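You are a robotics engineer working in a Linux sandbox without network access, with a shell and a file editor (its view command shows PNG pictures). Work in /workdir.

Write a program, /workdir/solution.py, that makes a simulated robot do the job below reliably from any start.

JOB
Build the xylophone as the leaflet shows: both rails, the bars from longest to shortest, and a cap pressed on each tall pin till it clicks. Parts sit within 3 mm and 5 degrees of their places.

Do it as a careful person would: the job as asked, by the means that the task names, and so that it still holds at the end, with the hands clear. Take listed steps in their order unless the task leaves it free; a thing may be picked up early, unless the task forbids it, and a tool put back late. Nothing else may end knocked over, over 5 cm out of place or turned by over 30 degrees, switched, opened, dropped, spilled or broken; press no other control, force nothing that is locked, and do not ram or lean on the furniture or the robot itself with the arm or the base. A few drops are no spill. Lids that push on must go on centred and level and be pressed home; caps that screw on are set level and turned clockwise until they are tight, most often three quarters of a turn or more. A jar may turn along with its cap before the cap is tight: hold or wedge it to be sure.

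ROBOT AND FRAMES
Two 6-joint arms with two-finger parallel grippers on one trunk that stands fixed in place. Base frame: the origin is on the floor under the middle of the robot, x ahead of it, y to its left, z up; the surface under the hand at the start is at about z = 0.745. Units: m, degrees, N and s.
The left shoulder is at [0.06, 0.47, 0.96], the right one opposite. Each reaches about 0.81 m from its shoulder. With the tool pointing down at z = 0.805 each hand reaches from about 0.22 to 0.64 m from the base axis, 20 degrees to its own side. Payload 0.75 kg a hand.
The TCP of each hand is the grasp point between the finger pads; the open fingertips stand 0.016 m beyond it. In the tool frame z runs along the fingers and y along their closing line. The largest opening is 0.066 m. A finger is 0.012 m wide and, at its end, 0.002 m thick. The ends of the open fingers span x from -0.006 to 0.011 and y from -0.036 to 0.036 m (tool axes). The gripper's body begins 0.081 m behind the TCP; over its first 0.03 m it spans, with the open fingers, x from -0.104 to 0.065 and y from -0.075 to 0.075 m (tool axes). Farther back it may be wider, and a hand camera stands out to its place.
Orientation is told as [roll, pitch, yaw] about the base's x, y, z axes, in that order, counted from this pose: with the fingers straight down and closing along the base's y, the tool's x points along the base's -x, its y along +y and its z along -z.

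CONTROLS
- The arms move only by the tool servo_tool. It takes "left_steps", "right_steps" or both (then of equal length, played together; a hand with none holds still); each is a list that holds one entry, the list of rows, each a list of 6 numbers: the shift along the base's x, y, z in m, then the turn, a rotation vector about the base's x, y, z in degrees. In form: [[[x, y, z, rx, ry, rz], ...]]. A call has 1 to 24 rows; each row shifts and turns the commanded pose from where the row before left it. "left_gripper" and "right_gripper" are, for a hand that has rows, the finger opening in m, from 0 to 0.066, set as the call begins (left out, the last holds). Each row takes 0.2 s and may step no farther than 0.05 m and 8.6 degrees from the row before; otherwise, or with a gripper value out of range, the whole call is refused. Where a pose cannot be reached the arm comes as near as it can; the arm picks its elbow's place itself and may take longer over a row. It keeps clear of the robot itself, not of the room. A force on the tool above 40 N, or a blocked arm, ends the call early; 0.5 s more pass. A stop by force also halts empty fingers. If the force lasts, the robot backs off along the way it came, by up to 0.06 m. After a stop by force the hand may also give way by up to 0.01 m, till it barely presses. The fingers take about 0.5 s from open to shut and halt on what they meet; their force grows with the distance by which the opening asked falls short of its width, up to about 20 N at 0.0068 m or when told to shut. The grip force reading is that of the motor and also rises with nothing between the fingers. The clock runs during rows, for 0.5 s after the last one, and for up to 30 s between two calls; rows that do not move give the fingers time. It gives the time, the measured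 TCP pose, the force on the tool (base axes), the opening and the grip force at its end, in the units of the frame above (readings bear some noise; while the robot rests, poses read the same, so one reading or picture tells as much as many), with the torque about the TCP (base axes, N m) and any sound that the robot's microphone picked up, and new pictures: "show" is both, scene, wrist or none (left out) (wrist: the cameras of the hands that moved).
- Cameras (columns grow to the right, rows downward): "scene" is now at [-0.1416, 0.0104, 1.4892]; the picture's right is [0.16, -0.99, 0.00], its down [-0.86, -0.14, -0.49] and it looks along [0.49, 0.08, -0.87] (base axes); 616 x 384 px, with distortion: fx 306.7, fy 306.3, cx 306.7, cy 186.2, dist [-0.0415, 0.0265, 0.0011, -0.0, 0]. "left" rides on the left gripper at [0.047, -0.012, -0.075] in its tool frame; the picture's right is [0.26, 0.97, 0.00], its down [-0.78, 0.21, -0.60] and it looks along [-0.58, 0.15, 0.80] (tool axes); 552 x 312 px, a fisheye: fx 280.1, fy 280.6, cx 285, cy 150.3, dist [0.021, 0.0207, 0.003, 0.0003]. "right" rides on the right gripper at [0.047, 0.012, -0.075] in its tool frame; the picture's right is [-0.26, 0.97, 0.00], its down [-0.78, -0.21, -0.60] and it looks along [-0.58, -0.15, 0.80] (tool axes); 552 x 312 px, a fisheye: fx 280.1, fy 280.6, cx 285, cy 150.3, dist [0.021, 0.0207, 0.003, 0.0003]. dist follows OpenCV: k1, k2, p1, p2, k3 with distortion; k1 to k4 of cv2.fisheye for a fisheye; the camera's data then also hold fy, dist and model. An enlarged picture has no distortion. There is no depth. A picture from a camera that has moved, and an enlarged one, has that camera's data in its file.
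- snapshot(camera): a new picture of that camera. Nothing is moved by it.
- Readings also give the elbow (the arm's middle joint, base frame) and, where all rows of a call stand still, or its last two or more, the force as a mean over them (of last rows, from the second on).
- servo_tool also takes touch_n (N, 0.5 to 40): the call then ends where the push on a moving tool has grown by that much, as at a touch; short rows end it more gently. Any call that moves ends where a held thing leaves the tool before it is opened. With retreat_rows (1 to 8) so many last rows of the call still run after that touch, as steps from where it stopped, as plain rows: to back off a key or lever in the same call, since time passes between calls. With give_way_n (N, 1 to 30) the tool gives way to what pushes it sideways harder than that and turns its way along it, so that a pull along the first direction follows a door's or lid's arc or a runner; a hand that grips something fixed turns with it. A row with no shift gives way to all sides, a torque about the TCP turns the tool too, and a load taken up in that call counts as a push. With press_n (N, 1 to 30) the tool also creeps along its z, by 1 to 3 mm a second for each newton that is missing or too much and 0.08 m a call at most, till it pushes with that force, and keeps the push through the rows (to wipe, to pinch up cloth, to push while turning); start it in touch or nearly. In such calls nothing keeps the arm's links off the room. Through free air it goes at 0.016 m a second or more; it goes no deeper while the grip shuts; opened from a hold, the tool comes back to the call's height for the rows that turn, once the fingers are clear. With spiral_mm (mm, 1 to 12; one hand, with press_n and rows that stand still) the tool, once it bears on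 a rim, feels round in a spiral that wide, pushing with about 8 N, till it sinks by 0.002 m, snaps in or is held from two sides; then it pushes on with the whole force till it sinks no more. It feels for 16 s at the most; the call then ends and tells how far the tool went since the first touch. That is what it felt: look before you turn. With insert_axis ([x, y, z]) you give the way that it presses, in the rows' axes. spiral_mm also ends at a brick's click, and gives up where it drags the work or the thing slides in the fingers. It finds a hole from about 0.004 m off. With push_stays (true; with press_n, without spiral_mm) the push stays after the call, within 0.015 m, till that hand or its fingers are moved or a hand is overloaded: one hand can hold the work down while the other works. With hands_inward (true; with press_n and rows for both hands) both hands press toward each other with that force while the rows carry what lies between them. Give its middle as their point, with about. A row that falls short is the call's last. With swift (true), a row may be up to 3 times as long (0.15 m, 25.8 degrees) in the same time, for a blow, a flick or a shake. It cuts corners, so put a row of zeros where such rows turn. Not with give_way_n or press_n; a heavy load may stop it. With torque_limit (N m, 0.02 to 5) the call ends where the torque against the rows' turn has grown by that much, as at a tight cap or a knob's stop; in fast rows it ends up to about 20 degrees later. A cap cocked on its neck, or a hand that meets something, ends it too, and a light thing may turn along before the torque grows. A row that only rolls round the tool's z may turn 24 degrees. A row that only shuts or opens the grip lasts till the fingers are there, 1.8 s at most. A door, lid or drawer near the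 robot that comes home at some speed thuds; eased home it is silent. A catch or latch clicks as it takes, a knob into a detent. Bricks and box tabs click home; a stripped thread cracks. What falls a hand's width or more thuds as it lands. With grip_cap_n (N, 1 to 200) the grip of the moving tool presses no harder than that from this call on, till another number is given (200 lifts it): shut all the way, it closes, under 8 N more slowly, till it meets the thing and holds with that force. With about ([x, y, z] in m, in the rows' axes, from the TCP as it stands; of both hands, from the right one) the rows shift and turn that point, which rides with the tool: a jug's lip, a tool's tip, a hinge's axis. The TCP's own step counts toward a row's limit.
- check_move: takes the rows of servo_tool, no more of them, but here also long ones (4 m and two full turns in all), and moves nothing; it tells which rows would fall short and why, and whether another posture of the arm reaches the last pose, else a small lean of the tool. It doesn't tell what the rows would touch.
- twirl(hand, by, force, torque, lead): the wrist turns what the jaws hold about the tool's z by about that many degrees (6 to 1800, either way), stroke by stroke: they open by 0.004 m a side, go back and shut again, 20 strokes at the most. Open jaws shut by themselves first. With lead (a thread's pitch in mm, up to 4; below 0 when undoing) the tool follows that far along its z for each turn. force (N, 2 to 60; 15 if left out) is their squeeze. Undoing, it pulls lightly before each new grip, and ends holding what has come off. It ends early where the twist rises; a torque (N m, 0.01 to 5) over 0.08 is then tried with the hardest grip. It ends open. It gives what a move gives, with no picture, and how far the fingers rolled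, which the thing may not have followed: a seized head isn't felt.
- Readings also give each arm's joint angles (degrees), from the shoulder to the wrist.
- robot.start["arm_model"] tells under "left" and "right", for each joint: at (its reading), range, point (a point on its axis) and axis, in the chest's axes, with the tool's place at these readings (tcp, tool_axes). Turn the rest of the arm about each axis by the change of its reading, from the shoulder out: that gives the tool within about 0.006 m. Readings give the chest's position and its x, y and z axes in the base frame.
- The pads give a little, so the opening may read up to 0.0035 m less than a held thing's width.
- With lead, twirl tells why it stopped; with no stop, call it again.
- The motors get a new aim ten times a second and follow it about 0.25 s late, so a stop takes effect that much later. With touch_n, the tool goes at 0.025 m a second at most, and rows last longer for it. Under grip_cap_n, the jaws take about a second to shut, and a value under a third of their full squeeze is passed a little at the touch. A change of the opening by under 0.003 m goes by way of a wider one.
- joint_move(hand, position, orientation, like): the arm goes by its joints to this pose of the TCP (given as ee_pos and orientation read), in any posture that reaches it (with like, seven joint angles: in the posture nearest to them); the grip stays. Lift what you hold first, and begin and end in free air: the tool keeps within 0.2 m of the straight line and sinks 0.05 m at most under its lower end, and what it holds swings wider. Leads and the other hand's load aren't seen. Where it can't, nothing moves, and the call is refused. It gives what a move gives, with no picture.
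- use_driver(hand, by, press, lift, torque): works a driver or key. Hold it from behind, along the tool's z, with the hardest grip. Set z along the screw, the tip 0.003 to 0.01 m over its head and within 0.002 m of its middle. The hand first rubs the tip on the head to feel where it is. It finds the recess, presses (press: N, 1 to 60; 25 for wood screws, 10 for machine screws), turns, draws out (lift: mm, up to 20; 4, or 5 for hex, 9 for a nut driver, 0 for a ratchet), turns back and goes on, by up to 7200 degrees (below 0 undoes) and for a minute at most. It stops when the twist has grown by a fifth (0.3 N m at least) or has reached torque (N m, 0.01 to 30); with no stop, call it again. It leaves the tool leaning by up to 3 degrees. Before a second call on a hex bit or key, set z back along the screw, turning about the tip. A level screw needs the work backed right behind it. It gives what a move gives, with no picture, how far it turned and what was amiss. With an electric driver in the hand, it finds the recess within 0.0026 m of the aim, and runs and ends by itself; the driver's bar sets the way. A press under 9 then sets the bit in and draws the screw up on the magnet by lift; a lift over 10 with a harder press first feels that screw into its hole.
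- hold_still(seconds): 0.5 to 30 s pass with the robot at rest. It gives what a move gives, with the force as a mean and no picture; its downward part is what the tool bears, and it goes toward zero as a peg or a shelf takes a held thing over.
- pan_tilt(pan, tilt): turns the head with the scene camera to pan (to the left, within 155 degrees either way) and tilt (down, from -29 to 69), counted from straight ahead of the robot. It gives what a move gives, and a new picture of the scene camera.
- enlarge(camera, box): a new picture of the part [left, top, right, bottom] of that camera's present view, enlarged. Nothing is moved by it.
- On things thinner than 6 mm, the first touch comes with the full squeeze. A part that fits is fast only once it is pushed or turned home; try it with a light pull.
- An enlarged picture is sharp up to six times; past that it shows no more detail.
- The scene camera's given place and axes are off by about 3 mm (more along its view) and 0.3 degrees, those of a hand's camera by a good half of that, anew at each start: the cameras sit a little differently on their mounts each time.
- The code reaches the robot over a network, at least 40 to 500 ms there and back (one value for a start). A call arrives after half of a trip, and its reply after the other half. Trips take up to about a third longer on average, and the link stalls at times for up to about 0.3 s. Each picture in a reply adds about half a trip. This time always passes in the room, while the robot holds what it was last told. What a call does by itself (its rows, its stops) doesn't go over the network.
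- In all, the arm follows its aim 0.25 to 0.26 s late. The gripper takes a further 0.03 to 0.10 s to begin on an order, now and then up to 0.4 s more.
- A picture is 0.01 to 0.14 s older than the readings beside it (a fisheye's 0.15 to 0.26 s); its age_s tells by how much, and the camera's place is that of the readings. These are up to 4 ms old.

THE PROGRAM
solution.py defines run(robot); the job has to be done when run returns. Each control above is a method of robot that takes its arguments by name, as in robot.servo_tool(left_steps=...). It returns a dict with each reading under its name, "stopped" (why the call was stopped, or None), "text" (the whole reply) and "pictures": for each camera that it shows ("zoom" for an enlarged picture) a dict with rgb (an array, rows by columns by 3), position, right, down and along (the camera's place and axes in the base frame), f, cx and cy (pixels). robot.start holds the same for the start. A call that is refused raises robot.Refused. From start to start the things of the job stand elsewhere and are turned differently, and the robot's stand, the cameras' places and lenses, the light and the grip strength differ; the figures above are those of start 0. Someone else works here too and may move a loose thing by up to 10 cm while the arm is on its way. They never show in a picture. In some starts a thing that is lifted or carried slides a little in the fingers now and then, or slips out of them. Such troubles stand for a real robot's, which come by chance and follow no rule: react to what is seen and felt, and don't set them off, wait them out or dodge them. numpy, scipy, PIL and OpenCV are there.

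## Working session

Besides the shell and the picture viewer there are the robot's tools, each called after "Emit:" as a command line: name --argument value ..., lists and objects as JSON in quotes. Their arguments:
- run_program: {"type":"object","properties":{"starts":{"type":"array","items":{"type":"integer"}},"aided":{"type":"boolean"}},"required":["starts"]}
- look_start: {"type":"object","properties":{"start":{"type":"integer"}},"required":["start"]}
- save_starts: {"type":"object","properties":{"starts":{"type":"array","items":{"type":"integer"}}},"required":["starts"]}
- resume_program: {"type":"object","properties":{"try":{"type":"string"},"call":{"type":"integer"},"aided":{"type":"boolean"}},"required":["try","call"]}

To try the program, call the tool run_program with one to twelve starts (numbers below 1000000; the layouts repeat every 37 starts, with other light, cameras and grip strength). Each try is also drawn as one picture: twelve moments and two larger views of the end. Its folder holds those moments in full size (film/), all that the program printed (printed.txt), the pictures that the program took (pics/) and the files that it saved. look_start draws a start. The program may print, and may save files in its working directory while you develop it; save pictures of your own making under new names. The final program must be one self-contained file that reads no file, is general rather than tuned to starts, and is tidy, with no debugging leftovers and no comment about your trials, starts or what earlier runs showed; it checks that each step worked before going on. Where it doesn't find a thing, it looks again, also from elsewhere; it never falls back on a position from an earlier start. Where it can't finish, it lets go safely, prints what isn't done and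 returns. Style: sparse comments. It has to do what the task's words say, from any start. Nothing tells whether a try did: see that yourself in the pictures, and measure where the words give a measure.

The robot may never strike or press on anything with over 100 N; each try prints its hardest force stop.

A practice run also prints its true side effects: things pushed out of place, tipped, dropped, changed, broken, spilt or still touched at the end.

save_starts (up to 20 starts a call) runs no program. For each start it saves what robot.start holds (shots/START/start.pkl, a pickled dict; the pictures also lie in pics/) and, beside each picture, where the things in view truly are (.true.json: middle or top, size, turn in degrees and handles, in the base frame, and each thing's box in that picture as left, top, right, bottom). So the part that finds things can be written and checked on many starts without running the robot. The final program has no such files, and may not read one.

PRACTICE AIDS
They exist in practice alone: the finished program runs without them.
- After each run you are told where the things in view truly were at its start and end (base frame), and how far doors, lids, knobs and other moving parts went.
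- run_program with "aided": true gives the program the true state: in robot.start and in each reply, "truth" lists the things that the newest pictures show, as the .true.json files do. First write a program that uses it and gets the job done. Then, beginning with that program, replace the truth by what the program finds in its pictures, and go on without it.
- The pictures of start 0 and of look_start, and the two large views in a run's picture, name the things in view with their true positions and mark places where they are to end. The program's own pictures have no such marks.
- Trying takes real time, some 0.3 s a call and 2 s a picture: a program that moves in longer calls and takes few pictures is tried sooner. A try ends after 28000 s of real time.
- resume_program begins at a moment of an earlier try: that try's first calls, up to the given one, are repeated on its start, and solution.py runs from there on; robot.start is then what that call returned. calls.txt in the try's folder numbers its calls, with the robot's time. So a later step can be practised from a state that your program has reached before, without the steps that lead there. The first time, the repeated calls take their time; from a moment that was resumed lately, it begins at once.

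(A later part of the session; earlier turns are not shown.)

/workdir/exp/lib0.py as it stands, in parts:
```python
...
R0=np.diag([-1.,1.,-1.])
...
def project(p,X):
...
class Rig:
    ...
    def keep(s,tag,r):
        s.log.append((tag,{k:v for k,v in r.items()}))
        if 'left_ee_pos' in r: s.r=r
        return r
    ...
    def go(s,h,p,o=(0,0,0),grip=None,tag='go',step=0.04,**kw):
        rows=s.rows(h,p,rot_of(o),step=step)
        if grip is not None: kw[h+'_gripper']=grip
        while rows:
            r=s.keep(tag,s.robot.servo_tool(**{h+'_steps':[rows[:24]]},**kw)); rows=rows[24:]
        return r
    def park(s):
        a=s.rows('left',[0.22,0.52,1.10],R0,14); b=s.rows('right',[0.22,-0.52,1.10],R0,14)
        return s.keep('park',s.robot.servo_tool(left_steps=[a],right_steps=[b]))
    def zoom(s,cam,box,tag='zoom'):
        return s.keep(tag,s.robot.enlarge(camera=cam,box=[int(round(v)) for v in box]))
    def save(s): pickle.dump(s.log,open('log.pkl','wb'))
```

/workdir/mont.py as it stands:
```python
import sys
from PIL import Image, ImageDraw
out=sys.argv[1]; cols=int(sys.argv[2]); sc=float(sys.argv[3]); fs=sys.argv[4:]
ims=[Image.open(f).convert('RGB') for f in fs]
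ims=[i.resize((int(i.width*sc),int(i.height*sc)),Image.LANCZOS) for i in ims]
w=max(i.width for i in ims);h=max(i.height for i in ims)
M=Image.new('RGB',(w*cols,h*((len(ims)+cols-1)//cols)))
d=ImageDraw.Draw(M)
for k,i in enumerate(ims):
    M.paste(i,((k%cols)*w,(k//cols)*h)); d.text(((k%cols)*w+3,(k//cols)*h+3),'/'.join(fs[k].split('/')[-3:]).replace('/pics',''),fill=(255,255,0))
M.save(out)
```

View /tmp/m.png

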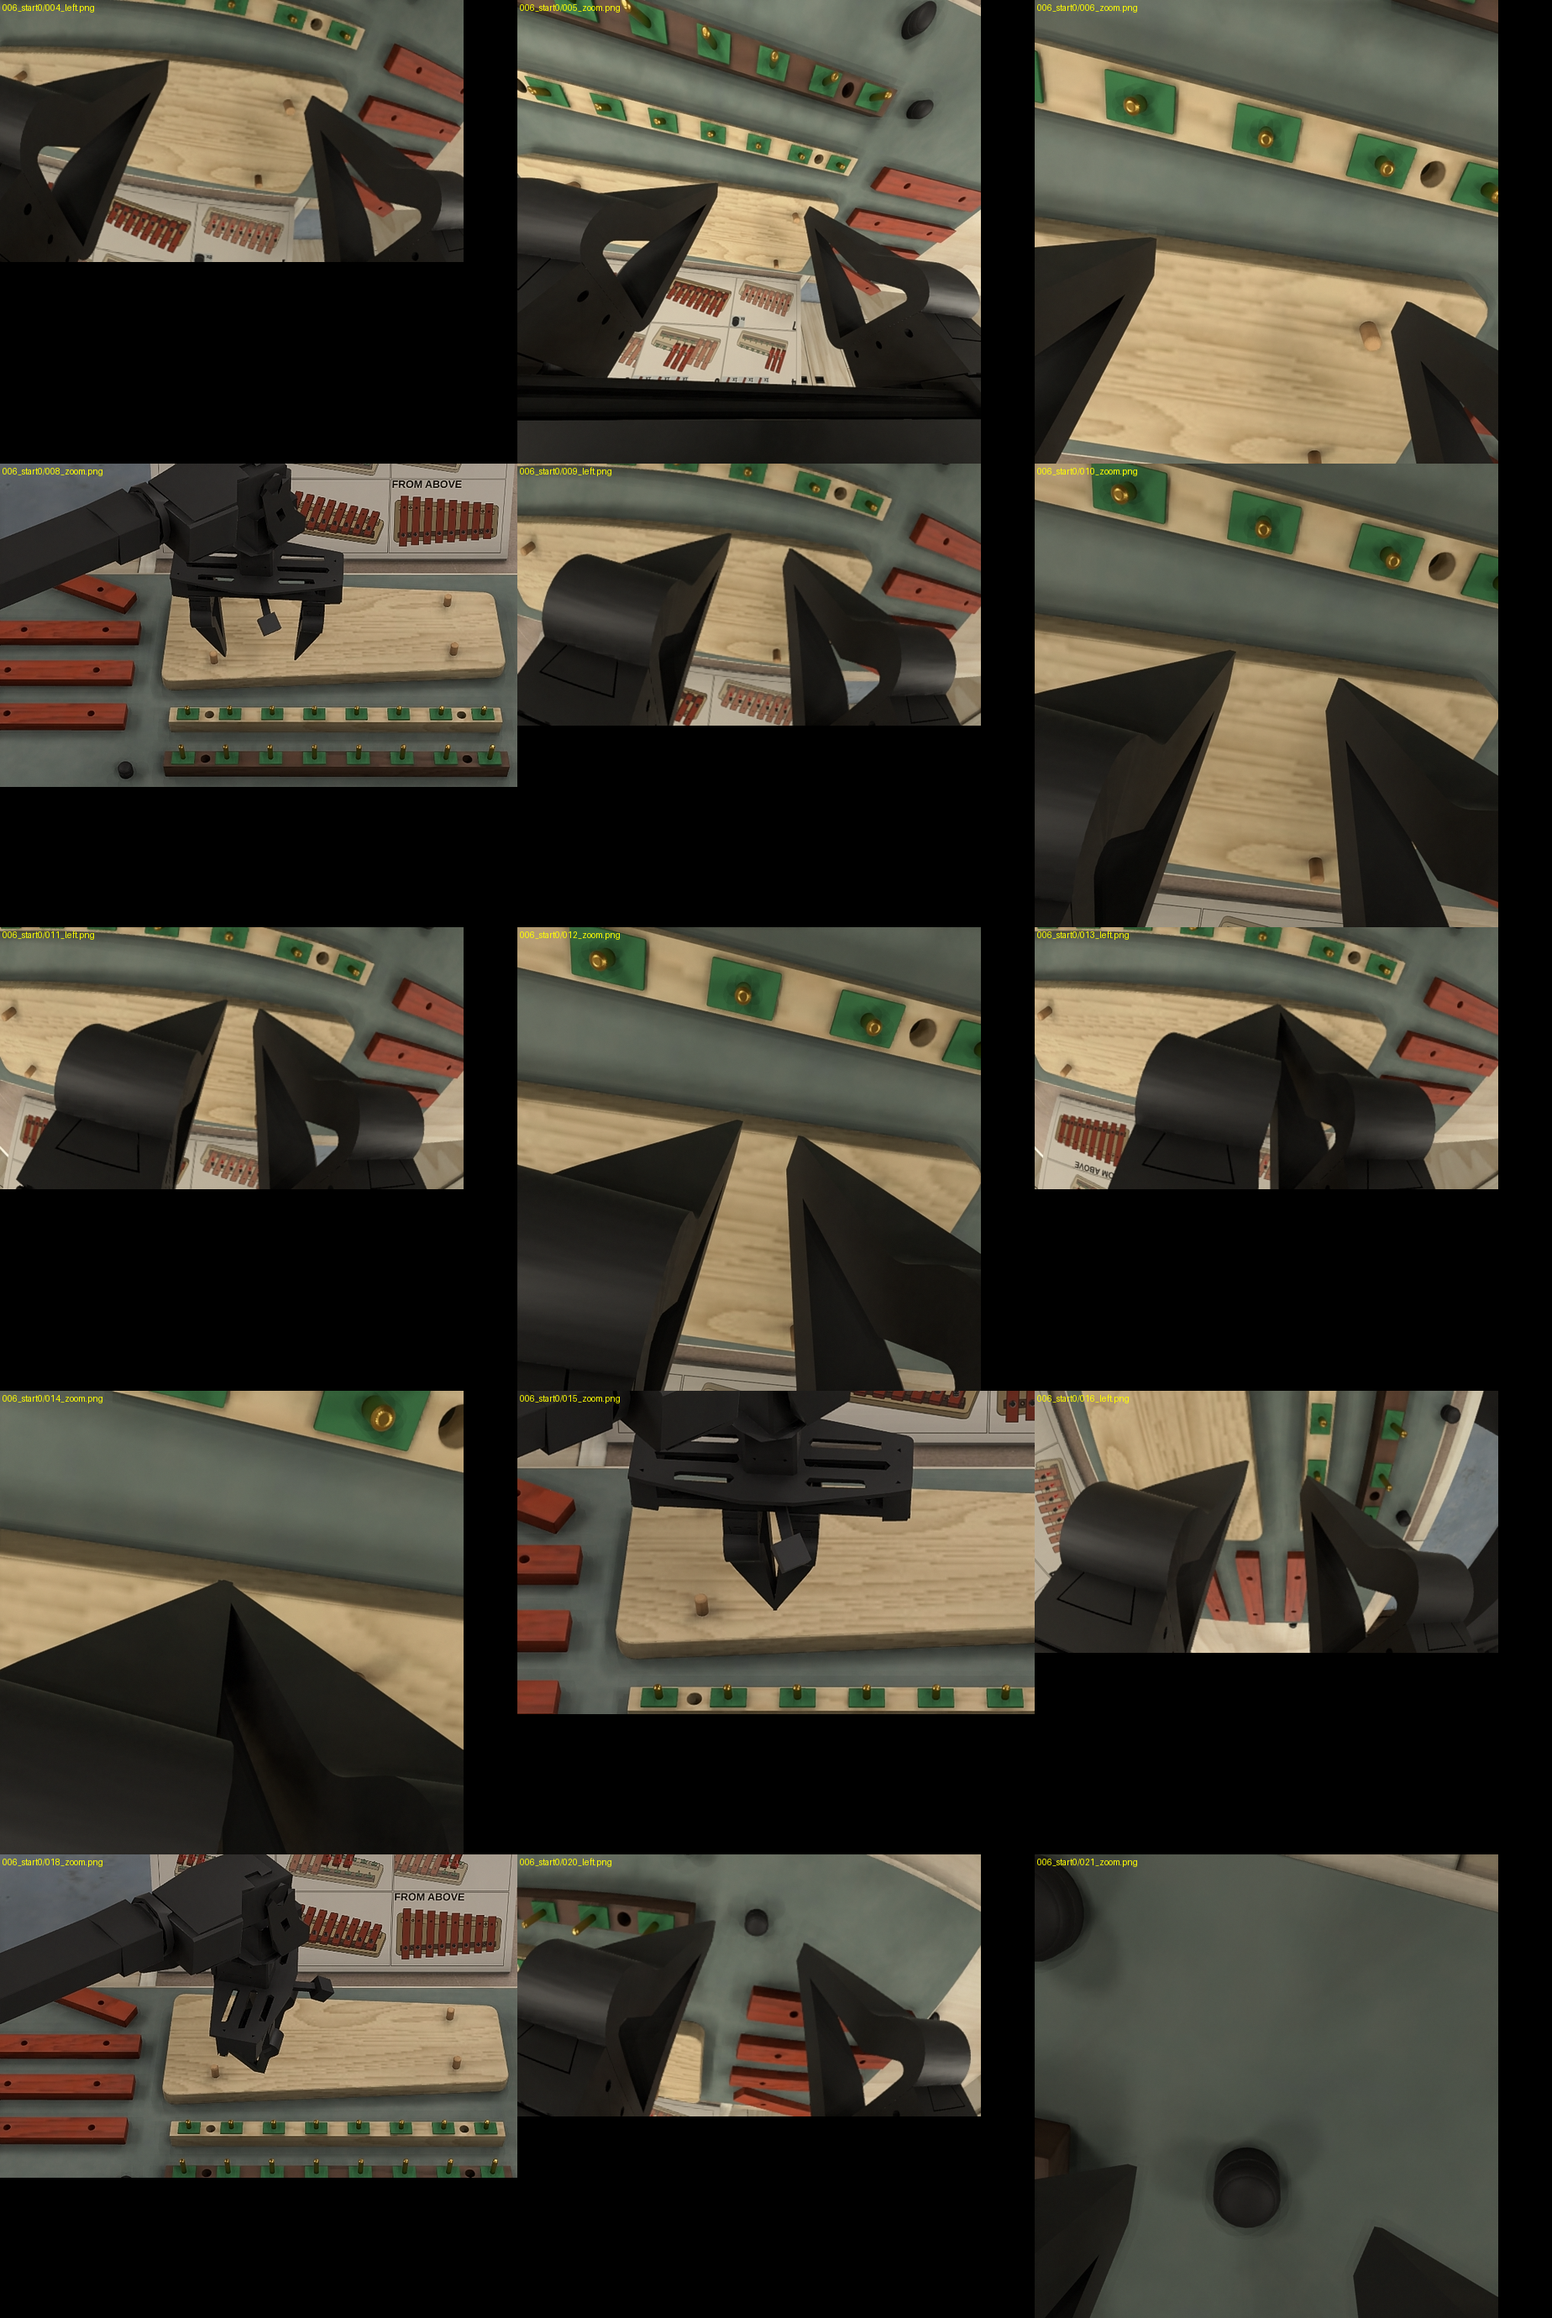

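```bash
cd /workdir; python3 -c "
import pickle,numpy as np
np.set_printoptions(precision=4,suppress=True,linewidth=200)
L=pickle.load(open('runs/006_start0/log.pkl','rb'))
for t,r in L:
    if 'left_ee_pos' in r: print(t,r['clock'],r['left_ee_pos'],r['left_orientation'],r['left_grip_width'],r['left_wrist_force'],r['left_joint angles'])
    else:
        p=r['pictures']['zoom']; print('   Z',r['text'][:12],p['position'],p['along'],p['f'],p['cx'],p['cy'],p['rgb'].shape,p['age_s'])
print(L[3][1].keys()); print({k:v for k,v in L[3][1]['pictures']['left'].items() if k!='rgb'})
"
```

```text
park 3.4 [0.2179, 0.5191, 1.106] [-1.3, 0.1, 0.2] 0.0657 [-0.9, -1.0, -1.4] [-18.6, -35.4, 0.0, 112.6, 1.2, 103.4, -18.2]
pan 4.6 [0.2179, 0.5195, 1.1059] [-1.3, 0.1, 0.1] 0.0657 [-1.5, -2.3, -2.5] [-18.9, -35.4, 0.0, 112.6, 1.2, 103.4, -18.6]
go 8.2 [0.4468, 0.0535, 0.9482] [-0.1, 0.5, -0.3] 0.0657 [-11.0, 12.3, -3.5] [46.9, 52.4, 0.0, 27.6, 0.5, 100.3, 46.7]
go 9.4 [0.4466, 0.0537, 0.854] [0.0, 0.7, -0.1] 0.0657 [8.6, -8.4, 0.2] [47.0, 52.0, 0.0, 46.4, 0.5, 82.1, 46.7]
   Z 0.61 times;  [0.4002 0.0414 0.9306] [ 0.5667  0.1506 -0.8101] 170.9 292.8 268.4 (552, 552, 3) 0.231
   Z 1.67 times;  [0.4001 0.0414 0.9305] [ 0.5667  0.1506 -0.8101] 468.5 292.2 421.9 (552, 552, 3) 0.213
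   Z 3.54 times;  [-0.1301  0.0002  1.502 ] [ 0.6414  0.0016 -0.7672] 1085.1 369.4 243.3 (385, 616, 3) 0.046
go 10.9 [0.446, 0.054, 0.8498] [0.0, 0.7, -0.1] 0.0259 [11.6, -11.2, -0.8] [47.0, 52.0, 0.0, 47.2, 0.5, 81.3, 46.7]
   Z 1.75 times;  [0.3998 0.0417 0.9272] [ 0.5672  0.1502 -0.8098] 490.9 292.1 342.8 (552, 552, 3) 0.225
go 12.2 [0.4452, 0.0547, 0.8481] [0.2, 0.8, -0.1] 0.0139 [3.2, -2.7, -2.6] [47.0, 52.0, 0.0, 47.6, 0.5, 81.1, 46.7]
   Z 1.75 times;  [0.3987 0.0428 0.9259] [ 0.5635  0.154  -0.8117] 490.9 292.1 342.8 (552, 552, 3) 0.241
go 13.2 [0.445, 0.0552, 0.8516] [0.4, 1.0, -0.1] 0.0 [-6.2, 6.2, -1.7] [47.0, 52.0, 0.0, 47.0, 0.5, 82.0, 46.7]
   Z 2.80 times;  [0.3991 0.042  0.9294] [ 0.5629  0.1546 -0.8119] 784.5 253.2 391.6 (552, 552, 3) 0.214
   Z 5.81 times;  [-0.1301  0.0002  1.502 ] [ 0.6414  0.0016 -0.7672] 1781.7 408.2 275.5 (385, 616, 3) 0.047
go 16.4 [0.4473, 0.0556, 0.8588] [0.0, -1.6, 79.8] 0.0263 [-10.8, 13.0, -0.4] [47.4, 52.0, 0.0, 45.5, -1.2, 83.4, 127.3]
   Z 3.56 times;  [-0.1301  0.0002  1.502 ] [ 0.6414  0.0016 -0.7672] 1091.6 371.6 270.7 (385, 616, 3) 0.05
go 19.4 [0.3539, 0.1851, 0.8484] [0.1, 0.5, 0.1] 0.0402 [6.0, -7.4, -2.4] [44.0, 21.1, 0.0, 103.4, 0.4, 55.9, 43.8]
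go 20.4 [0.3554, 0.184, 0.8067] [-0.7, -0.4, 0.0] 0.0402 [0.2, -1.3, 3.8] [44.0, 25.6, 0.0, 105.8, 0.4, 47.8, 43.7]
   Z 2.63 times;  [0.3077 0.1724 0.883 ] [ 0.5826  0.1397 -0.8007] 737.2 253.1 563.5 (552, 552, 3) 0.216
dict_keys(['stopped', 'text', 'clock', 'left_ee_pos', 'left_orientation', 'left_wrist_force', 'left_ft_torque', 'left_grip_width', 'left_grasp_force', 'left_joint angles', 'left_elbow', 'right_ee_pos', 'right_orientation', 'right_wrist_force', 'right_ft_torque', 'right_grip_width', 'right_grasp_force', 'right_joint angles', 'right_elbow', "left joints allow a turn about the tool's z of", 'chest position', 'chest axes', 'head pan, tilt', 'pictures'])
{'position': array([0.4002, 0.0412, 0.9315]), 'right': array([-0.2531,  0.9674,  0.0021]), 'down': array([0.7837, 0.2038, 0.5868]), 'along': array([ 0.5673,  0.1502, -0.8097]), 'f': 280.1, 'cx': 285.0, 'cy': 150.3, 'fy': 280.6, 'dist': array([0.021 , 0.0207, 0.003 , 0.0003]), 'model': 'fisheye', 'age_s': 0.238}
```

```bash
cd /workdir; cat > exp/e3.py <<'E'
def run(robot):
    g=Rig(robot); g.park()
    def K(tag,r):
        r['cmd']=g.cmd['left'][0].copy(); g.keep(tag,r)
    def rel(tag,d,n=1,**kw):
        g.cmd['left'][0]=g.cmd['left'][0]+np.array(d[:3])*n
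        K(tag,robot.servo_tool(left_steps=[[list(d)+[0]*(6-len(d))]*n],**kw))
    g.go('left',[0.50,0.08,0.95])
    g.go('left',[0.50,0.08,0.85])
    for i in range(8): K('hold',robot.hold_still(seconds=0.5))
    for i in range(2): K('hold3',robot.hold_still(seconds=3))
    for i in range(8): rel('zero',[0,0,0])
    for i in range(3): rel('zero10',[0,0,0],10)
    for ax,n in enumerate('xyz'):
        for s in (1,-1):
            d=[0,0,0]; d[ax]=0.001*s
            for i in range(10): rel(n+str(s),d)
    for i in range(6): rel('yaw',[0,0,0,0,0,0.3])
    for i in range(6): rel('-yaw',[0,0,0,0,0,-0.3])
    print(robot.check_move(left_steps=[[[0.3,0,0,0,0,0]]]))
    g.save()
E
cat exp/lib0.py exp/e3.py > solution.py
cat > exp/show.py <<'E'
import pickle,sys,numpy as np
np.set_printoptions(precision=1,suppress=True,linewidth=200,floatmode='fixed')
L=pickle.load(open(sys.argv[1]+'/log.pkl','rb'))
for t,r in L:
    if 'cmd' in r: print(t.ljust(6),r['clock'],'e',(np.array(r['left_ee_pos'])-r['cmd'])*1000,'p',(np.array(r['left_ee_pos'])-[.5,.08,.85])*1000,*r['left_orientation'],'F',*np.round(r['left_wrist_force']).astype(int),'q',*np.delete(r['left_joint angles'],2),r['stopped'] or '')
E
```

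```text
(no output)
```

Emit:
run_program --starts '[0]'

```text
start 0: the program ran to its end; ended at 98 s after 97 calls; force stops 0; side effects: none; picture: runs/007_start0/film.png
truly, at the start (base frame, m): xylophone base middle [0.535, -0.02, 0.772], turned -90.0 degrees; walnut pin rail middle [0.365, -0.02, 0.776], turned -90.0 degrees; maple pin rail middle [0.418, -0.02, 0.771], turned -90.0 degrees; longest padauk bar middle [0.62, 0.287, 0.762], turned 65.0 degrees; second padauk bar middle [0.481, 0.276, 0.762], turned -90.0 degrees; third padauk bar middle [0.538, 0.273, 0.762], turned -90.0 degrees; fourth padauk bar middle [0.424, 0.269, 0.762], turned -90.0 degrees; fifth padauk bar middle [0.573, -0.36, 0.762], turned 79.0 degrees; sixth padauk bar middle [0.393, -0.408, 0.762], turned -12.0 degrees; seventh padauk bar middle [0.667, -0.332, 0.758], turned 122.0 degrees; shortest padauk bar middle [0.481, -0.294, 0.762], turned -90.0 degrees; pin cap middle [0.36, 0.184, 0.763], turned -157.0 degrees; pin cap middle [0.306, 0.03, 0.763], turned 110.0 degrees; pin cap middle [0.319, 0.14, 0.763], turned 66.0 degrees; pin cap middle [0.421, 0.389, 0.752], turned -180.0 degrees; pin cap middle [0.326, -0.05, 0.763], turned -55.0 degrees
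truly, at the end (base frame, m): xylophone base middle [0.535, -0.02, 0.772], turned -90.0 degrees; walnut pin rail middle [0.365, -0.02, 0.776], turned -90.0 degrees; maple pin rail middle [0.418, -0.02, 0.771], turned -90.0 degrees; longest padauk bar middle [0.62, 0.287, 0.762], turned 65.0 degrees; second padauk bar middle [0.481, 0.276, 0.762], turned -90.0 degrees; third padauk bar middle [0.538, 0.273, 0.762], turned -90.0 degrees; fourth padauk bar middle [0.424, 0.269, 0.762], turned -90.0 degrees; fifth padauk bar middle [0.573, -0.36, 0.762], turned 79.0 degrees; sixth padauk bar middle [0.393, -0.408, 0.762], turned -12.0 degrees; seventh padauk bar middle [0.667, -0.332, 0.758], turned 122.0 degrees; shortest padauk bar middle [0.481, -0.294, 0.762], turned -90.0 degrees; pin cap middle [0.36, 0.184, 0.763], turned -157.0 degrees; pin cap middle [0.306, 0.03, 0.763], turned 110.0 degrees; pin cap middle [0.319, 0.14, 0.763], turned 66.0 degrees; pin cap middle [0.421, 0.389, 0.752], turned -180.0 degrees; pin cap middle [0.326, -0.05, 0.763], turned -55.0 degrees
{'stopped': None, 'text': 'left hand would fall short: row 1 (row 1: joint 2 at its end (1 is at the shoulder); short by 0.265 m and 0.0 degrees; no clear posture reaches the last pose from here)', 'left hand would fall short': 'row 1 (row 1: joint 2 at its end (1 is at the shoulder); short by 0.265 m and 0.0 degrees; no clear posture reaches the last pose from here)', 'pictures': {}}
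```

```bash
cd /workdir; python3 exp/show.py runs/007_start0
```

```text
hold   9.7 e [-9.3 14.1 -4.4] p [-9.3 14.1 -4.4] -0.1 0.8 0.0 F 9 -7 1 q 40.9 53.7 44.8 0.6 82.1 40.8 
hold   10.7 e [-9.4 14.1 -4.5] p [-9.4 14.1 -4.5] -0.1 0.8 0.0 F 9 -7 1 q 40.9 53.7 44.8 0.6 82.1 40.8 
hold   11.8 e [-9.5 14.1 -4.5] p [-9.5 14.1 -4.5] -0.1 0.8 0.0 F 8 -7 0 q 40.9 53.7 44.8 0.6 82.1 40.8 
hold   12.9 e [-9.6 14.1 -4.6] p [-9.6 14.1 -4.6] 0.0 0.8 0.0 F 7 -7 0 q 40.9 53.7 44.9 0.6 82.1 40.8 
hold   14.0 e [-9.7 14.0 -4.6] p [-9.7 14.0 -4.6] 0.0 0.8 0.0 F 7 -5 0 q 40.9 53.7 44.9 0.6 82.1 40.8 
hold   15.1 e [-9.8 14.0 -4.7] p [-9.8 14.0 -4.7] 0.0 0.8 0.0 F 7 -6 0 q 40.9 53.7 44.9 0.6 82.1 40.8 
hold   16.2 e [-9.9 13.9 -4.3] p [-9.9 13.9 -4.3] 0.0 0.8 0.0 F 7 -5 0 q 41.0 53.7 44.9 0.6 82.1 40.8 
hold   17.3 e [-9.9 13.9 -4.3] p [-9.9 13.9 -4.3] 0.0 0.8 0.0 F 6 -4 0 q 41.0 53.6 44.9 0.6 82.1 40.8 
hold3  20.9 e [-10.2  13.8  -4.4] p [-10.2  13.8  -4.4] 0.0 0.8 0.0 F 5 -4 0 q 41.0 53.6 45.0 0.6 82.1 40.8 
hold3  24.5 e [-10.4  13.7  -4.4] p [-10.4  13.7  -4.4] 0.0 0.8 -0.1 F 5 -3 0 q 41.0 53.6 45.0 0.6 82.0 40.8 
zero   25.3 e [-10.4  13.7  -4.4] p [-10.4  13.7  -4.4] 0.0 0.8 -0.1 F 4 -3 0 q 41.0 53.6 45.0 0.6 82.0 40.8 
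zero   26.1 e [-10.4  13.7  -4.4] p [-10.4  13.7  -4.4] 0.0 0.8 -0.1 F 4 -4 0 q 41.0 53.6 45.0 0.6 82.0 40.8 
zero   26.9 e [-10.6  13.9  -4.6] p [-10.6  13.9  -4.6] 0.0 0.8 -0.1 F 3 -3 0 q 41.0 53.6 45.0 0.6 82.0 40.8 
zero   27.7 e [-10.6  13.8  -4.6] p [-10.6  13.8  -4.6] 0.0 0.8 -0.1 F 3 -2 0 q 41.0 53.6 45.1 0.6 82.0 40.8 
zero   28.6 e [-10.6  13.8  -4.6] p [-10.6  13.8  -4.6] 0.0 0.8 -0.1 F 4 -3 -1 q 41.0 53.6 45.1 0.6 82.0 40.8 
zero   29.4 e [-10.7  13.8  -4.6] p [-10.7  13.8  -4.6] 0.0 0.8 -0.1 F 3 -3 0 q 41.0 53.6 45.1 0.6 82.0 40.8 
zero   30.2 e [-10.7  13.8  -4.5] p [-10.7  13.8  -4.5] 0.0 0.8 -0.1 F 3 -2 0 q 41.0 53.6 45.1 0.6 82.0 40.8 
zero   31.0 e [-10.7  13.8  -4.5] p [-10.7  13.8  -4.5] 0.0 0.8 -0.1 F 3 -2 0 q 41.0 53.6 45.1 0.6 82.0 40.8 
zero10 33.6 e [-10.8  13.7  -4.5] p [-10.8  13.7  -4.5] 0.0 0.8 -0.1 F 3 -2 0 q 41.0 53.6 45.1 0.6 82.0 40.8 
zero10 36.2 e [-10.9  13.6  -4.5] p [-10.9  13.6  -4.5] 0.0 0.8 -0.1 F 3 -2 0 q 41.1 53.6 45.1 0.6 82.0 40.8 
zero10 38.8 e [-10.9  13.6  -4.4] p [-10.9  13.6  -4.4] 0.0 0.8 -0.1 F 2 -1 0 q 41.1 53.5 45.1 0.6 82.0 40.8 
x1     39.6 e [-11.7  13.2  -3.1] p [-10.7  13.2  -3.1] 0.0 0.8 -0.1 F -11 9 0 q 41.1 53.5 44.8 0.6 82.3 40.8 
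x1     40.4 e [-11.2  12.3   0.8] p [-9.2 12.3  0.8] -0.2 0.5 -0.1 F -13 12 0 q 41.1 53.5 44.1 0.6 82.7 40.8 
x1     41.2 e [-12.1  12.2   0.9] p [-9.1 12.2  0.9] -0.2 0.5 -0.1 F -10 9 1 q 41.1 53.6 44.0 0.6 82.7 40.8 
x1     42.0 e [-12.7  11.9   0.8] p [-8.7 11.9  0.8] -0.2 0.5 -0.1 F -14 12 -1 q 41.1 53.8 43.6 0.6 82.9 40.8 
x1     42.9 e [-12.9  10.9   0.1] p [-7.9 10.9  0.1] -0.2 0.6 -0.1 F -15 12 -1 q 41.1 54.2 42.9 0.6 83.2 40.8 
x1     43.6 e [-13.6  10.9   1.1] p [-7.6 10.9  1.1] -0.2 0.6 -0.2 F -16 12 -1 q 41.0 54.3 42.6 0.6 83.4 40.7 
x1     44.5 e [-13.6  11.0   0.9] p [-6.6 11.0  0.9] -0.2 0.6 -0.2 F -15 12 0 q 41.0 54.5 42.2 0.6 83.6 40.7 
x1     45.2 e [-13.3  11.3   1.1] p [-5.3 11.3  1.1] -0.2 0.6 -0.2 F -16 12 -1 q 40.9 54.9 41.5 0.6 83.9 40.6 
x1     46.1 e [-14.1  11.1   1.0] p [-5.1 11.1  1.0] -0.2 0.6 -0.2 F -15 12 0 q 40.9 55.0 41.3 0.6 84.0 40.6 
x1     46.9 e [-13.2  10.9   0.7] p [-3.2 10.9  0.7] -0.2 0.5 -0.2 F -16 12 0 q 40.8 55.4 40.5 0.6 84.4 40.5 
x-1    47.7 e [-12.1  10.9   0.8] p [-3.1 10.9  0.8] -0.2 0.5 -0.2 F -12 9 0 q 40.8 55.4 40.5 0.6 84.4 40.5 
x-1    48.6 e [-10.8  10.8   0.7] p [-2.8 10.8  0.7] -0.3 0.5 -0.2 F 0 0 2 q 40.8 55.4 40.5 0.6 84.3 40.5 
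x-1    49.4 e [-10.9  11.2  -2.4] p [-3.9 11.2 -2.4] -0.2 0.6 -0.2 F 7 -8 1 q 40.8 55.4 41.0 0.6 83.9 40.5 
x-1    50.2 e [-10.2  11.9  -4.1] p [-4.2 11.9 -4.1] -0.1 0.7 -0.1 F 9 -7 1 q 40.8 55.4 41.3 0.6 83.8 40.5 
x-1    51.0 e [-10.1  12.7  -6.1] p [-5.1 12.7 -6.1] 0.1 0.9 -0.1 F 12 -10 1 q 40.8 55.4 41.7 0.6 83.6 40.5 
x-1    51.8 e [-10.7  13.8 -10.1] p [ -6.7  13.8 -10.1] 0.4 1.2 -0.1 F 15 -13 -2 q 40.8 55.4 42.6 0.6 83.2 40.5 
x-1    52.6 e [-10.6  14.5 -12.3] p [ -7.6  14.5 -12.3] 0.5 1.4 -0.1 F 17 -13 -2 q 40.8 55.4 43.0 0.6 83.0 40.5 
x-1    53.4 e [-10.3  14.9 -12.1] p [ -8.3  14.9 -12.1] 0.5 1.3 -0.1 F 18 -14 -3 q 40.8 55.1 43.6 0.6 82.7 40.5 
x-1    54.2 e [ -9.8  15.7 -11.7] p [ -8.8  15.7 -11.7] 0.5 1.3 -0.1 F 18 -13 -1 q 40.8 54.8 44.1 0.6 82.4 40.5 
x-1    55.0 e [ -9.4  16.1 -11.8] p [ -9.4  16.1 -11.8] 0.5 1.3 -0.1 F 17 -13 -2 q 40.8 54.6 44.6 0.6 82.2 40.5 
y1     55.8 e [ -9.7  15.2 -11.8] p [ -9.7  16.2 -11.8] 0.5 1.4 -0.1 F 16 -14 -2 q 40.8 54.5 44.7 0.6 82.2 40.5 
y1     56.6 e [-10.6  14.6 -11.8] p [-10.6  16.6 -11.8] 0.5 1.4 -0.1 F 18 -14 -2 q 40.8 54.1 45.4 0.6 81.9 40.5 
y1     57.5 e [-11.0  13.8 -11.7] p [-11.0  16.8 -11.7] 0.5 1.4 -0.1 F 16 -14 -2 q 40.8 54.0 45.6 0.6 81.8 40.6 
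y1     58.3 e [-11.1  13.1 -11.6] p [-11.1  17.1 -11.6] 0.5 1.4 -0.1 F 17 -15 -1 q 40.8 53.8 45.9 0.6 81.7 40.6 
y1     59.1 e [-11.7  12.7 -12.1] p [-11.7  17.7 -12.1] 0.5 1.4 -0.1 F 16 -14 -2 q 40.8 53.6 46.5 0.6 81.3 40.5 
y1     59.9 e [-12.2  12.1 -11.5] p [-12.2  18.1 -11.5] 0.5 1.3 -0.1 F 16 -14 -2 q 40.8 53.3 46.9 0.6 81.2 40.5 
y1     60.7 e [-12.2  11.2 -11.4] p [-12.2  18.2 -11.4] 0.5 1.3 -0.1 F 16 -14 -1 q 40.8 53.3 46.9 0.6 81.1 40.5 
y1     61.5 e [-13.3  11.0 -11.6] p [-13.3  19.0 -11.6] 0.4 1.3 -0.1 F 16 -15 -2 q 40.8 52.9 47.7 0.6 80.7 40.5 
y1     62.3 e [-13.5  10.2 -11.0] p [-13.5  19.2 -11.0] 0.4 1.3 -0.2 F 15 -14 -3 q 40.8 52.7 47.9 0.6 80.7 40.5 
y1     63.1 e [-13.9  10.0 -11.5] p [-13.9  20.0 -11.5] 0.5 1.4 -0.2 F 16 -14 -2 q 40.8 52.6 48.3 0.6 80.5 40.5 
y-1    63.9 e [-13.9  11.1 -11.4] p [-13.9  20.1 -11.4] 0.5 1.3 -0.2 F 15 -15 -2 q 40.8 52.6 48.3 0.6 80.5 40.5 
y-1    64.7 e [-13.7  12.3 -11.2] p [-13.7  20.3 -11.2] 0.5 1.3 -0.2 F 6 -6 -3 q 40.7 52.6 48.3 0.6 80.5 40.4 
y-1    65.5 e [-13.8  13.5 -10.7] p [-13.8  20.5 -10.7] 0.5 1.4 -0.2 F -4 3 -4 q 40.7 52.5 48.3 0.6 80.7 40.4 
y-1    66.3 e [-12.8  13.8  -8.7] p [-12.8  19.8  -8.7] 0.4 1.2 -0.2 F -7 5 -4 q 40.7 52.5 47.9 0.6 80.8 40.4 
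y-1    67.2 e [-12.3  14.2  -6.8] p [-12.3  19.2  -6.8] 0.3 1.1 -0.2 F -6 7 -2 q 40.7 52.5 47.5 0.6 81.0 40.4 
y-1    68.0 e [-11.8  14.9  -5.6] p [-11.8  18.9  -5.6] 0.2 1.0 -0.2 F -8 8 -3 q 40.7 52.5 47.3 0.6 81.2 40.4 
y-1    69.0 e [-10.1  14.4  -0.9] p [-10.1  17.4  -0.9] -0.1 0.7 -0.2 F -3 2 1 q 40.7 52.5 46.4 0.6 81.6 40.4 
y-1    69.8 e [-9.9 14.8  0.0] p [-9.9 16.8  0.0] -0.1 0.6 -0.2 F -13 12 0 q 40.7 52.5 46.2 0.6 81.7 40.4 
y-1    70.6 e [-8.9 15.1  1.4] p [-8.9 16.1  1.4] -0.2 0.5 -0.1 F -14 13 -1 q 40.7 52.7 45.6 0.5 82.0 40.5 
y-1    71.4 e [-8.9 16.0  1.4] p [-8.9 16.0  1.4] -0.2 0.5 -0.1 F -13 12 -1 q 40.8 52.8 45.5 0.5 82.0 40.5 
z1     72.2 e [-8.9 15.9  0.5] p [-8.9 15.9  1.5] -0.2 0.5 -0.1 F -14 13 0 q 40.8 52.8 45.4 0.5 82.1 40.5 
z1     73.0 e [-8.7 15.5  0.8] p [-8.7 15.5  2.8] -0.2 0.5 -0.1 F -15 13 0 q 40.8 52.9 45.0 0.5 82.4 40.6 
z1     73.8 e [-8.9 14.8  0.1] p [-8.9 14.8  3.1] -0.2 0.5 -0.2 F -6 6 -1 q 40.9 52.9 44.8 0.5 82.5 40.6 
z1     74.6 e [-9.2 15.0 -0.9] p [-9.2 15.0  3.1] -0.2 0.6 -0.2 F -7 7 0 q 40.9 52.9 44.8 0.5 82.6 40.6 
z1     75.4 e [-9.3 15.0 -1.8] p [-9.3 15.0  3.2] -0.1 0.6 -0.2 F -3 4 -1 q 40.9 52.9 44.8 0.5 82.6 40.6 
z1     76.2 e [-9.5 15.0 -2.1] p [-9.5 15.0  3.9] 0.0 0.8 -0.1 F -12 10 -1 q 40.9 52.9 44.6 0.5 83.0 40.6 
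z1     77.0 e [-9.6 14.9 -1.4] p [-9.6 14.9  5.6] 0.0 0.7 -0.1 F -12 10 0 q 40.9 53.0 44.3 0.5 83.3 40.6 
z1     77.8 e [-9.2 14.6 -1.0] p [-9.2 14.6  7.0] -0.1 0.7 -0.2 F -13 11 -1 q 40.9 53.0 44.0 0.5 83.6 40.6 
z1     78.6 e [-9.2 14.5 -1.9] p [-9.2 14.5  7.1] -0.1 0.7 -0.2 F -11 10 -1 q 40.9 53.0 44.0 0.5 83.6 40.6 
z1     79.4 e [-9.6 14.8 -2.9] p [-9.6 14.8  7.1] 0.0 0.8 -0.2 F -10 7 -2 q 40.9 53.0 43.9 0.5 83.8 40.6 
z-1    80.2 e [-9.3 14.5 -1.8] p [-9.3 14.5  7.2] 0.0 0.7 -0.2 F 1 -1 1 q 40.9 53.0 43.9 0.5 83.7 40.6 
z-1    81.0 e [-9.2 14.3 -0.8] p [-9.2 14.3  7.2] -0.1 0.7 -0.2 F -2 2 1 q 40.9 53.0 43.9 0.5 83.6 40.6 
z-1    81.8 e [-9.0 14.1  0.1] p [-9.0 14.1  7.1] -0.1 0.6 -0.2 F -3 3 1 q 40.9 53.0 43.9 0.5 83.5 40.6 
z-1    82.7 e [-8.7 13.4  1.3] p [-8.7 13.4  7.3] -0.3 0.4 -0.2 F 3 -2 1 q 40.9 53.0 43.9 0.5 83.3 40.7 
z-1    83.5 e [-8.4 13.1  2.2] p [-8.4 13.1  7.2] -0.4 0.4 -0.2 F 3 -2 2 q 40.9 53.0 43.9 0.5 83.1 40.7 
z-1    84.3 e [-8.4 13.0  3.0] p [-8.4 13.0  7.0] -0.4 0.3 -0.2 F -2 3 2 q 40.9 53.0 44.0 0.5 83.1 40.7 
z-1    85.3 e [-8.2 12.8  2.9] p [-8.2 12.8  5.9] -0.5 0.2 -0.2 F 4 -4 2 q 40.9 53.0 44.2 0.5 82.7 40.7 
z-1    86.1 e [-8.5 13.0  2.8] p [-8.5 13.0  4.8] -0.4 0.3 -0.2 F 0 2 2 q 41.0 53.0 44.4 0.5 82.6 40.7 
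z-1    86.9 e [-8.4 12.9  3.7] p [-8.4 12.9  4.7] -0.4 0.3 -0.2 F -4 4 2 q 41.0 53.0 44.4 0.5 82.6 40.7 
z-1    87.7 e [-8.4 12.8  4.5] p [-8.4 12.8  4.5] -0.4 0.3 -0.2 F -4 4 3 q 41.0 53.0 44.4 0.5 82.5 40.7 
yaw    88.5 e [-8.8 13.3  0.3] p [-8.8 13.3  0.3] -0.4 0.3 0.2 F 7 -6 2 q 41.0 53.1 45.1 0.5 81.8 41.0 
yaw    89.3 e [-8.9 13.4  0.1] p [-8.9 13.4  0.1] -0.4 0.3 0.2 F 7 -4 1 q 41.0 53.1 45.2 0.5 81.8 41.0 
yaw    90.1 e [-8.9 13.4  0.0] p [-8.9 13.4  0.0] -0.4 0.3 0.7 F 3 -2 1 q 41.0 53.1 45.2 0.5 81.7 41.6 
yaw    90.9 e [-8.8 13.5 -0.1] p [-8.8 13.5 -0.1] -0.3 0.2 1.1 F 5 -2 1 q 41.0 53.1 45.2 0.4 81.7 42.0 
yaw    91.8 e [-8.9 13.5 -0.2] p [-8.9 13.5 -0.2] -0.3 0.3 1.2 F 4 -3 1 q 41.0 53.1 45.2 0.4 81.7 42.0 
yaw    92.6 e [-8.5 13.4 -0.3] p [-8.5 13.4 -0.3] -0.3 0.2 1.6 F 4 -3 1 q 41.0 53.1 45.2 0.4 81.7 42.5 
-yaw   93.4 e [-8.6 13.4 -0.4] p [-8.6 13.4 -0.4] -0.3 0.2 1.6 F 3 -2 1 q 41.0 53.1 45.2 0.4 81.7 42.5 
-yaw   94.2 e [-8.6 13.5 -0.5] p [-8.6 13.5 -0.5] -0.2 0.2 1.6 F 4 -2 1 q 41.0 53.1 45.3 0.4 81.7 42.5 
-yaw   95.0 e [-8.7 13.5 -0.6] p [-8.7 13.5 -0.6] -0.2 0.2 1.6 F 2 -2 1 q 41.0 53.1 45.3 0.3 81.7 42.5 
-yaw   95.9 e [-8.7 13.6 -0.7] p [-8.7 13.6 -0.7] -0.2 0.2 1.1 F 1 0 0 q 41.0 53.1 45.3 0.3 81.7 42.0 
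-yaw   96.7 e [-8.7 13.6 -0.7] p [-8.7 13.6 -0.7] -0.2 0.2 1.1 F 1 -1 1 q 41.0 53.1 45.3 0.3 81.7 42.0 
-yaw   97.5 e [-8.7 13.7 -0.8] p [-8.7 13.7 -0.8] -0.1 0.2 0.6 F 1 -1 0 q 41.0 53.1 45.3 0.3 81.7 41.6 
```

```bash
cd /workdir; cat >> exp/lib0.py <<'E'
def leanR(az,lean,up=True):
    a,t=np.radians([az,lean]); h=np.array([np.cos(a),np.sin(a),0]); Z=np.array([0,0,1.])
    z=np.sin(t)*h-np.cos(t)*Z; x=(np.cos(t)*h+np.sin(t)*Z)*(1 if up else -1)
    return np.array([x,np.cross(z,x),z]).T
def ori_of(R): return Rot.from_matrix(R@R0.T).as_euler('xyz',degrees=True)
E
cat > exp/e4.py <<'E'
def run(robot):
    g=Rig(robot); g.park()
    r=g.keep('pan',robot.pan_tilt(pan=0,tilt=50)); p=r['pictures']['scene']
    def sz(X,f=1500):
        u,v=project(p,X)[0]; w=616*p['f']/f/2; h=w*384/616
        g.zoom('scene',[max(u-w,0),v-h,min(u+w,616),v+h])
    g.go('left',[0.36,0.2,1.0])
    g.go('left',[0.36,0.12,0.95],o=(0,0,-90),grip=0.026)
    g.go('left',[0.36,0.12,0.95],o=ori_of(leanR(-90,60,False)))
    sz([0.36,0.2,0.98],750)
    g.go('left',[0.36,0.12,0.95],o=(0,0,-90))
    g.go('left',[0.36,0.12,0.95],o=(0,0,-150))
    g.go('left',[0.45,0.12,0.95],o=ori_of(leanR(0,45,True)),show='wrist')
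    sz([0.38,0.12,0.98],750)
    g.go('left',[0.50,0.10,0.86],o=ori_of(leanR(0,45,True)),show='wrist')
    g.zoom('left',[100,0,452,312])
    sz([0.45,0.1,0.9],750)
    g.go('left',[0.42,0.10,0.83],o=ori_of(leanR(0,45,True)),show='wrist')
    g.zoom('left',[100,0,452,312])
    g.zoom('left',[190,0,370,180])
    g.go('right',[0.45,-0.3,1.0],o=(0,0,60))
    g.go('right',[0.42,-0.14,0.88],o=ori_of(leanR(90,30,False)),show='wrist')
    g.zoom('right',[150,20,400,270])
    g.save()
E
cat exp/lib0.py exp/e4.py > solution.py
```

```text
(no output)
```

Emit:
run_program --starts '[0]'

```text
start 0: the program ran to its end; ended at 27 s after 19 calls; force stops 0; side effects: none; picture: runs/008_start0/film.png
truly, at the start (base frame, m): xylophone base middle [0.535, -0.02, 0.772], turned -90.0 degrees; walnut pin rail middle [0.365, -0.02, 0.776], turned -90.0 degrees; maple pin rail middle [0.418, -0.02, 0.771], turned -90.0 degrees; longest padauk bar middle [0.62, 0.287, 0.762], turned 65.0 degrees; second padauk bar middle [0.481, 0.276, 0.762], turned -90.0 degrees; third padauk bar middle [0.538, 0.273, 0.762], turned -90.0 degrees; fourth padauk bar middle [0.424, 0.269, 0.762], turned -90.0 degrees; fifth padauk bar middle [0.573, -0.36, 0.762], turned 79.0 degrees; sixth padauk bar middle [0.393, -0.408, 0.762], turned -12.0 degrees; seventh padauk bar middle [0.667, -0.332, 0.758], turned 122.0 degrees; shortest padauk bar middle [0.481, -0.294, 0.762], turned -90.0 degrees; pin cap middle [0.36, 0.184, 0.763], turned -157.0 degrees; pin cap middle [0.306, 0.03, 0.763], turned 110.0 degrees; pin cap middle [0.319, 0.14, 0.763], turned 66.0 degrees; pin cap middle [0.421, 0.389, 0.752], turned -180.0 degrees; pin cap middle [0.326, -0.05, 0.763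], turned -55.0 degrees
truly, at the end (base frame, m): xylophone base middle [0.535, -0.02, 0.772], turned -90.0 degrees; walnut pin rail middle [0.365, -0.02, 0.776], turned -90.0 degrees; maple pin rail middle [0.418, -0.02, 0.771], turned -90.0 degrees; longest padauk bar middle [0.62, 0.287, 0.762], turned 65.0 degrees; second padauk bar middle [0.481, 0.276, 0.762], turned -90.0 degrees; third padauk bar middle [0.538, 0.273, 0.762], turned -90.0 degrees; fourth padauk bar middle [0.424, 0.269, 0.762], turned -90.0 degrees; fifth padauk bar middle [0.573, -0.36, 0.762], turned 79.0 degrees; sixth padauk bar middle [0.393, -0.408, 0.762], turned -12.0 degrees; seventh padauk bar middle [0.667, -0.332, 0.758], turned 122.0 degrees; shortest padauk bar middle [0.481, -0.294, 0.762], turned -90.0 degrees; pin cap middle [0.36, 0.184, 0.763], turned -157.0 degrees; pin cap middle [0.306, 0.03, 0.763], turned 110.0 degrees; pin cap middle [0.319, 0.14, 0.763], turned 66.0 degrees; pin cap middle [0.421, 0.389, 0.752], turned -180.0 degrees; pin cap middle [0.326, -0.05, 0.763], turned -55.0 degrees
```

```bash
cd /workdir; python3 mont.py /tmp/m.png 4 0.8 $(ls runs/008*/pics/*zoom.png); python3 -c "
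import pickle,numpy as np
L=pickle.load(open('runs/008_start0/log.pkl','rb'))
for t,r in L:
    if 'left_ee_pos' in r: print(t,r['clock'],r['left_ee_pos'],r['left_orientation'],r['left_joint angles'],r['stopped'])
print(r['text'],L[-2][1]['text'])
" | head -22
```

```text
park 3.4 [0.2179, 0.5191, 1.106] [-1.3, 0.1, 0.2] [-18.6, -35.4, 0.0, 112.6, 1.2, 103.4, -18.2] None
pan 4.6 [0.2179, 0.5195, 1.1059] [-1.3, 0.1, 0.1] [-18.9, -35.4, 0.0, 112.6, 1.2, 103.4, -18.6] None
go 7.3 [0.3546, 0.2055, 1.0025] [-0.4, 0.5, -0.2] [41.6, 7.9, 0.0, 91.0, 0.7, 81.2, 41.2] None
go 10.3 [0.3575, 0.1243, 0.9507] [-2.0, 0.3, -89.3] [48.7, 22.2, 0.0, 80.2, 1.3, 79.1, -40.9] None
go 12.6 [0.3573, 0.1196, 0.9551] [-1.6, -59.9, -90.1] [30.4, 11.3, 0.0, 117.3, 79.8, 50.6, -116.3] None
go 15.0 [0.357, 0.1241, 0.951] [-2.2, -0.1, -90.1] [48.6, 22.1, 0.0, 80.4, 1.7, 78.9, -41.9] None
go 17.3 [0.3578, 0.1245, 0.9508] [-2.5, -0.9, -149.2] [49.0, 22.9, 0.0, 79.1, 0.4, 80.5, -100.3] None
go 19.3 [0.4493, 0.1236, 0.9418] [-3.2, 42.8, 179.2] [54.5, 21.6, 0.0, 93.8, -48.8, 50.5, -97.5] None
go 20.7 [0.4931, 0.1029, 0.8588] [-2.9, 43.4, 178.7] [51.7, 36.2, 0.0, 86.8, -55.1, 43.2, -91.3] None
go 22.3 [0.4176, 0.1035, 0.8208] [-3.3, 43.3, 178.6] [59.5, 34.4, 0.0, 99.6, -63.5, 43.1, -73.1] None
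go 25.1 [0.4171, 0.1042, 0.8218] [-3.1, 43.2, 178.9] [59.5, 34.1, 0.0, 99.7, -63.3, 43.2, -73.1] None
go 26.9 [0.4171, 0.1043, 0.8219] [-3.1, 43.2, 178.9] [59.5, 34.1, 0.0, 99.7, -63.3, 43.2, -73.1] None
1.92 times; it has an f, cx and cy of its own clock: 26.9
left_ee_pos: [0.4171, 0.1043, 0.8219]
left_orientation: [-3.1, 43.2, 178.9]
left_wrist_force: [4.1, -6.3, -5.7]
left_ft_torque: [-0.13, 0.0, -0.01]
left_grip_width: 0.0259
left_grasp_force: 0.2
left_joint angles: [59.5, 34.1, 0.0, 99.7, -63.3, 43.2, -73.1]
left_elbow: [0.1699, 0.2804, 1.1764]
right_ee_pos: [0.4212, -0.1433, 0.8838]
```

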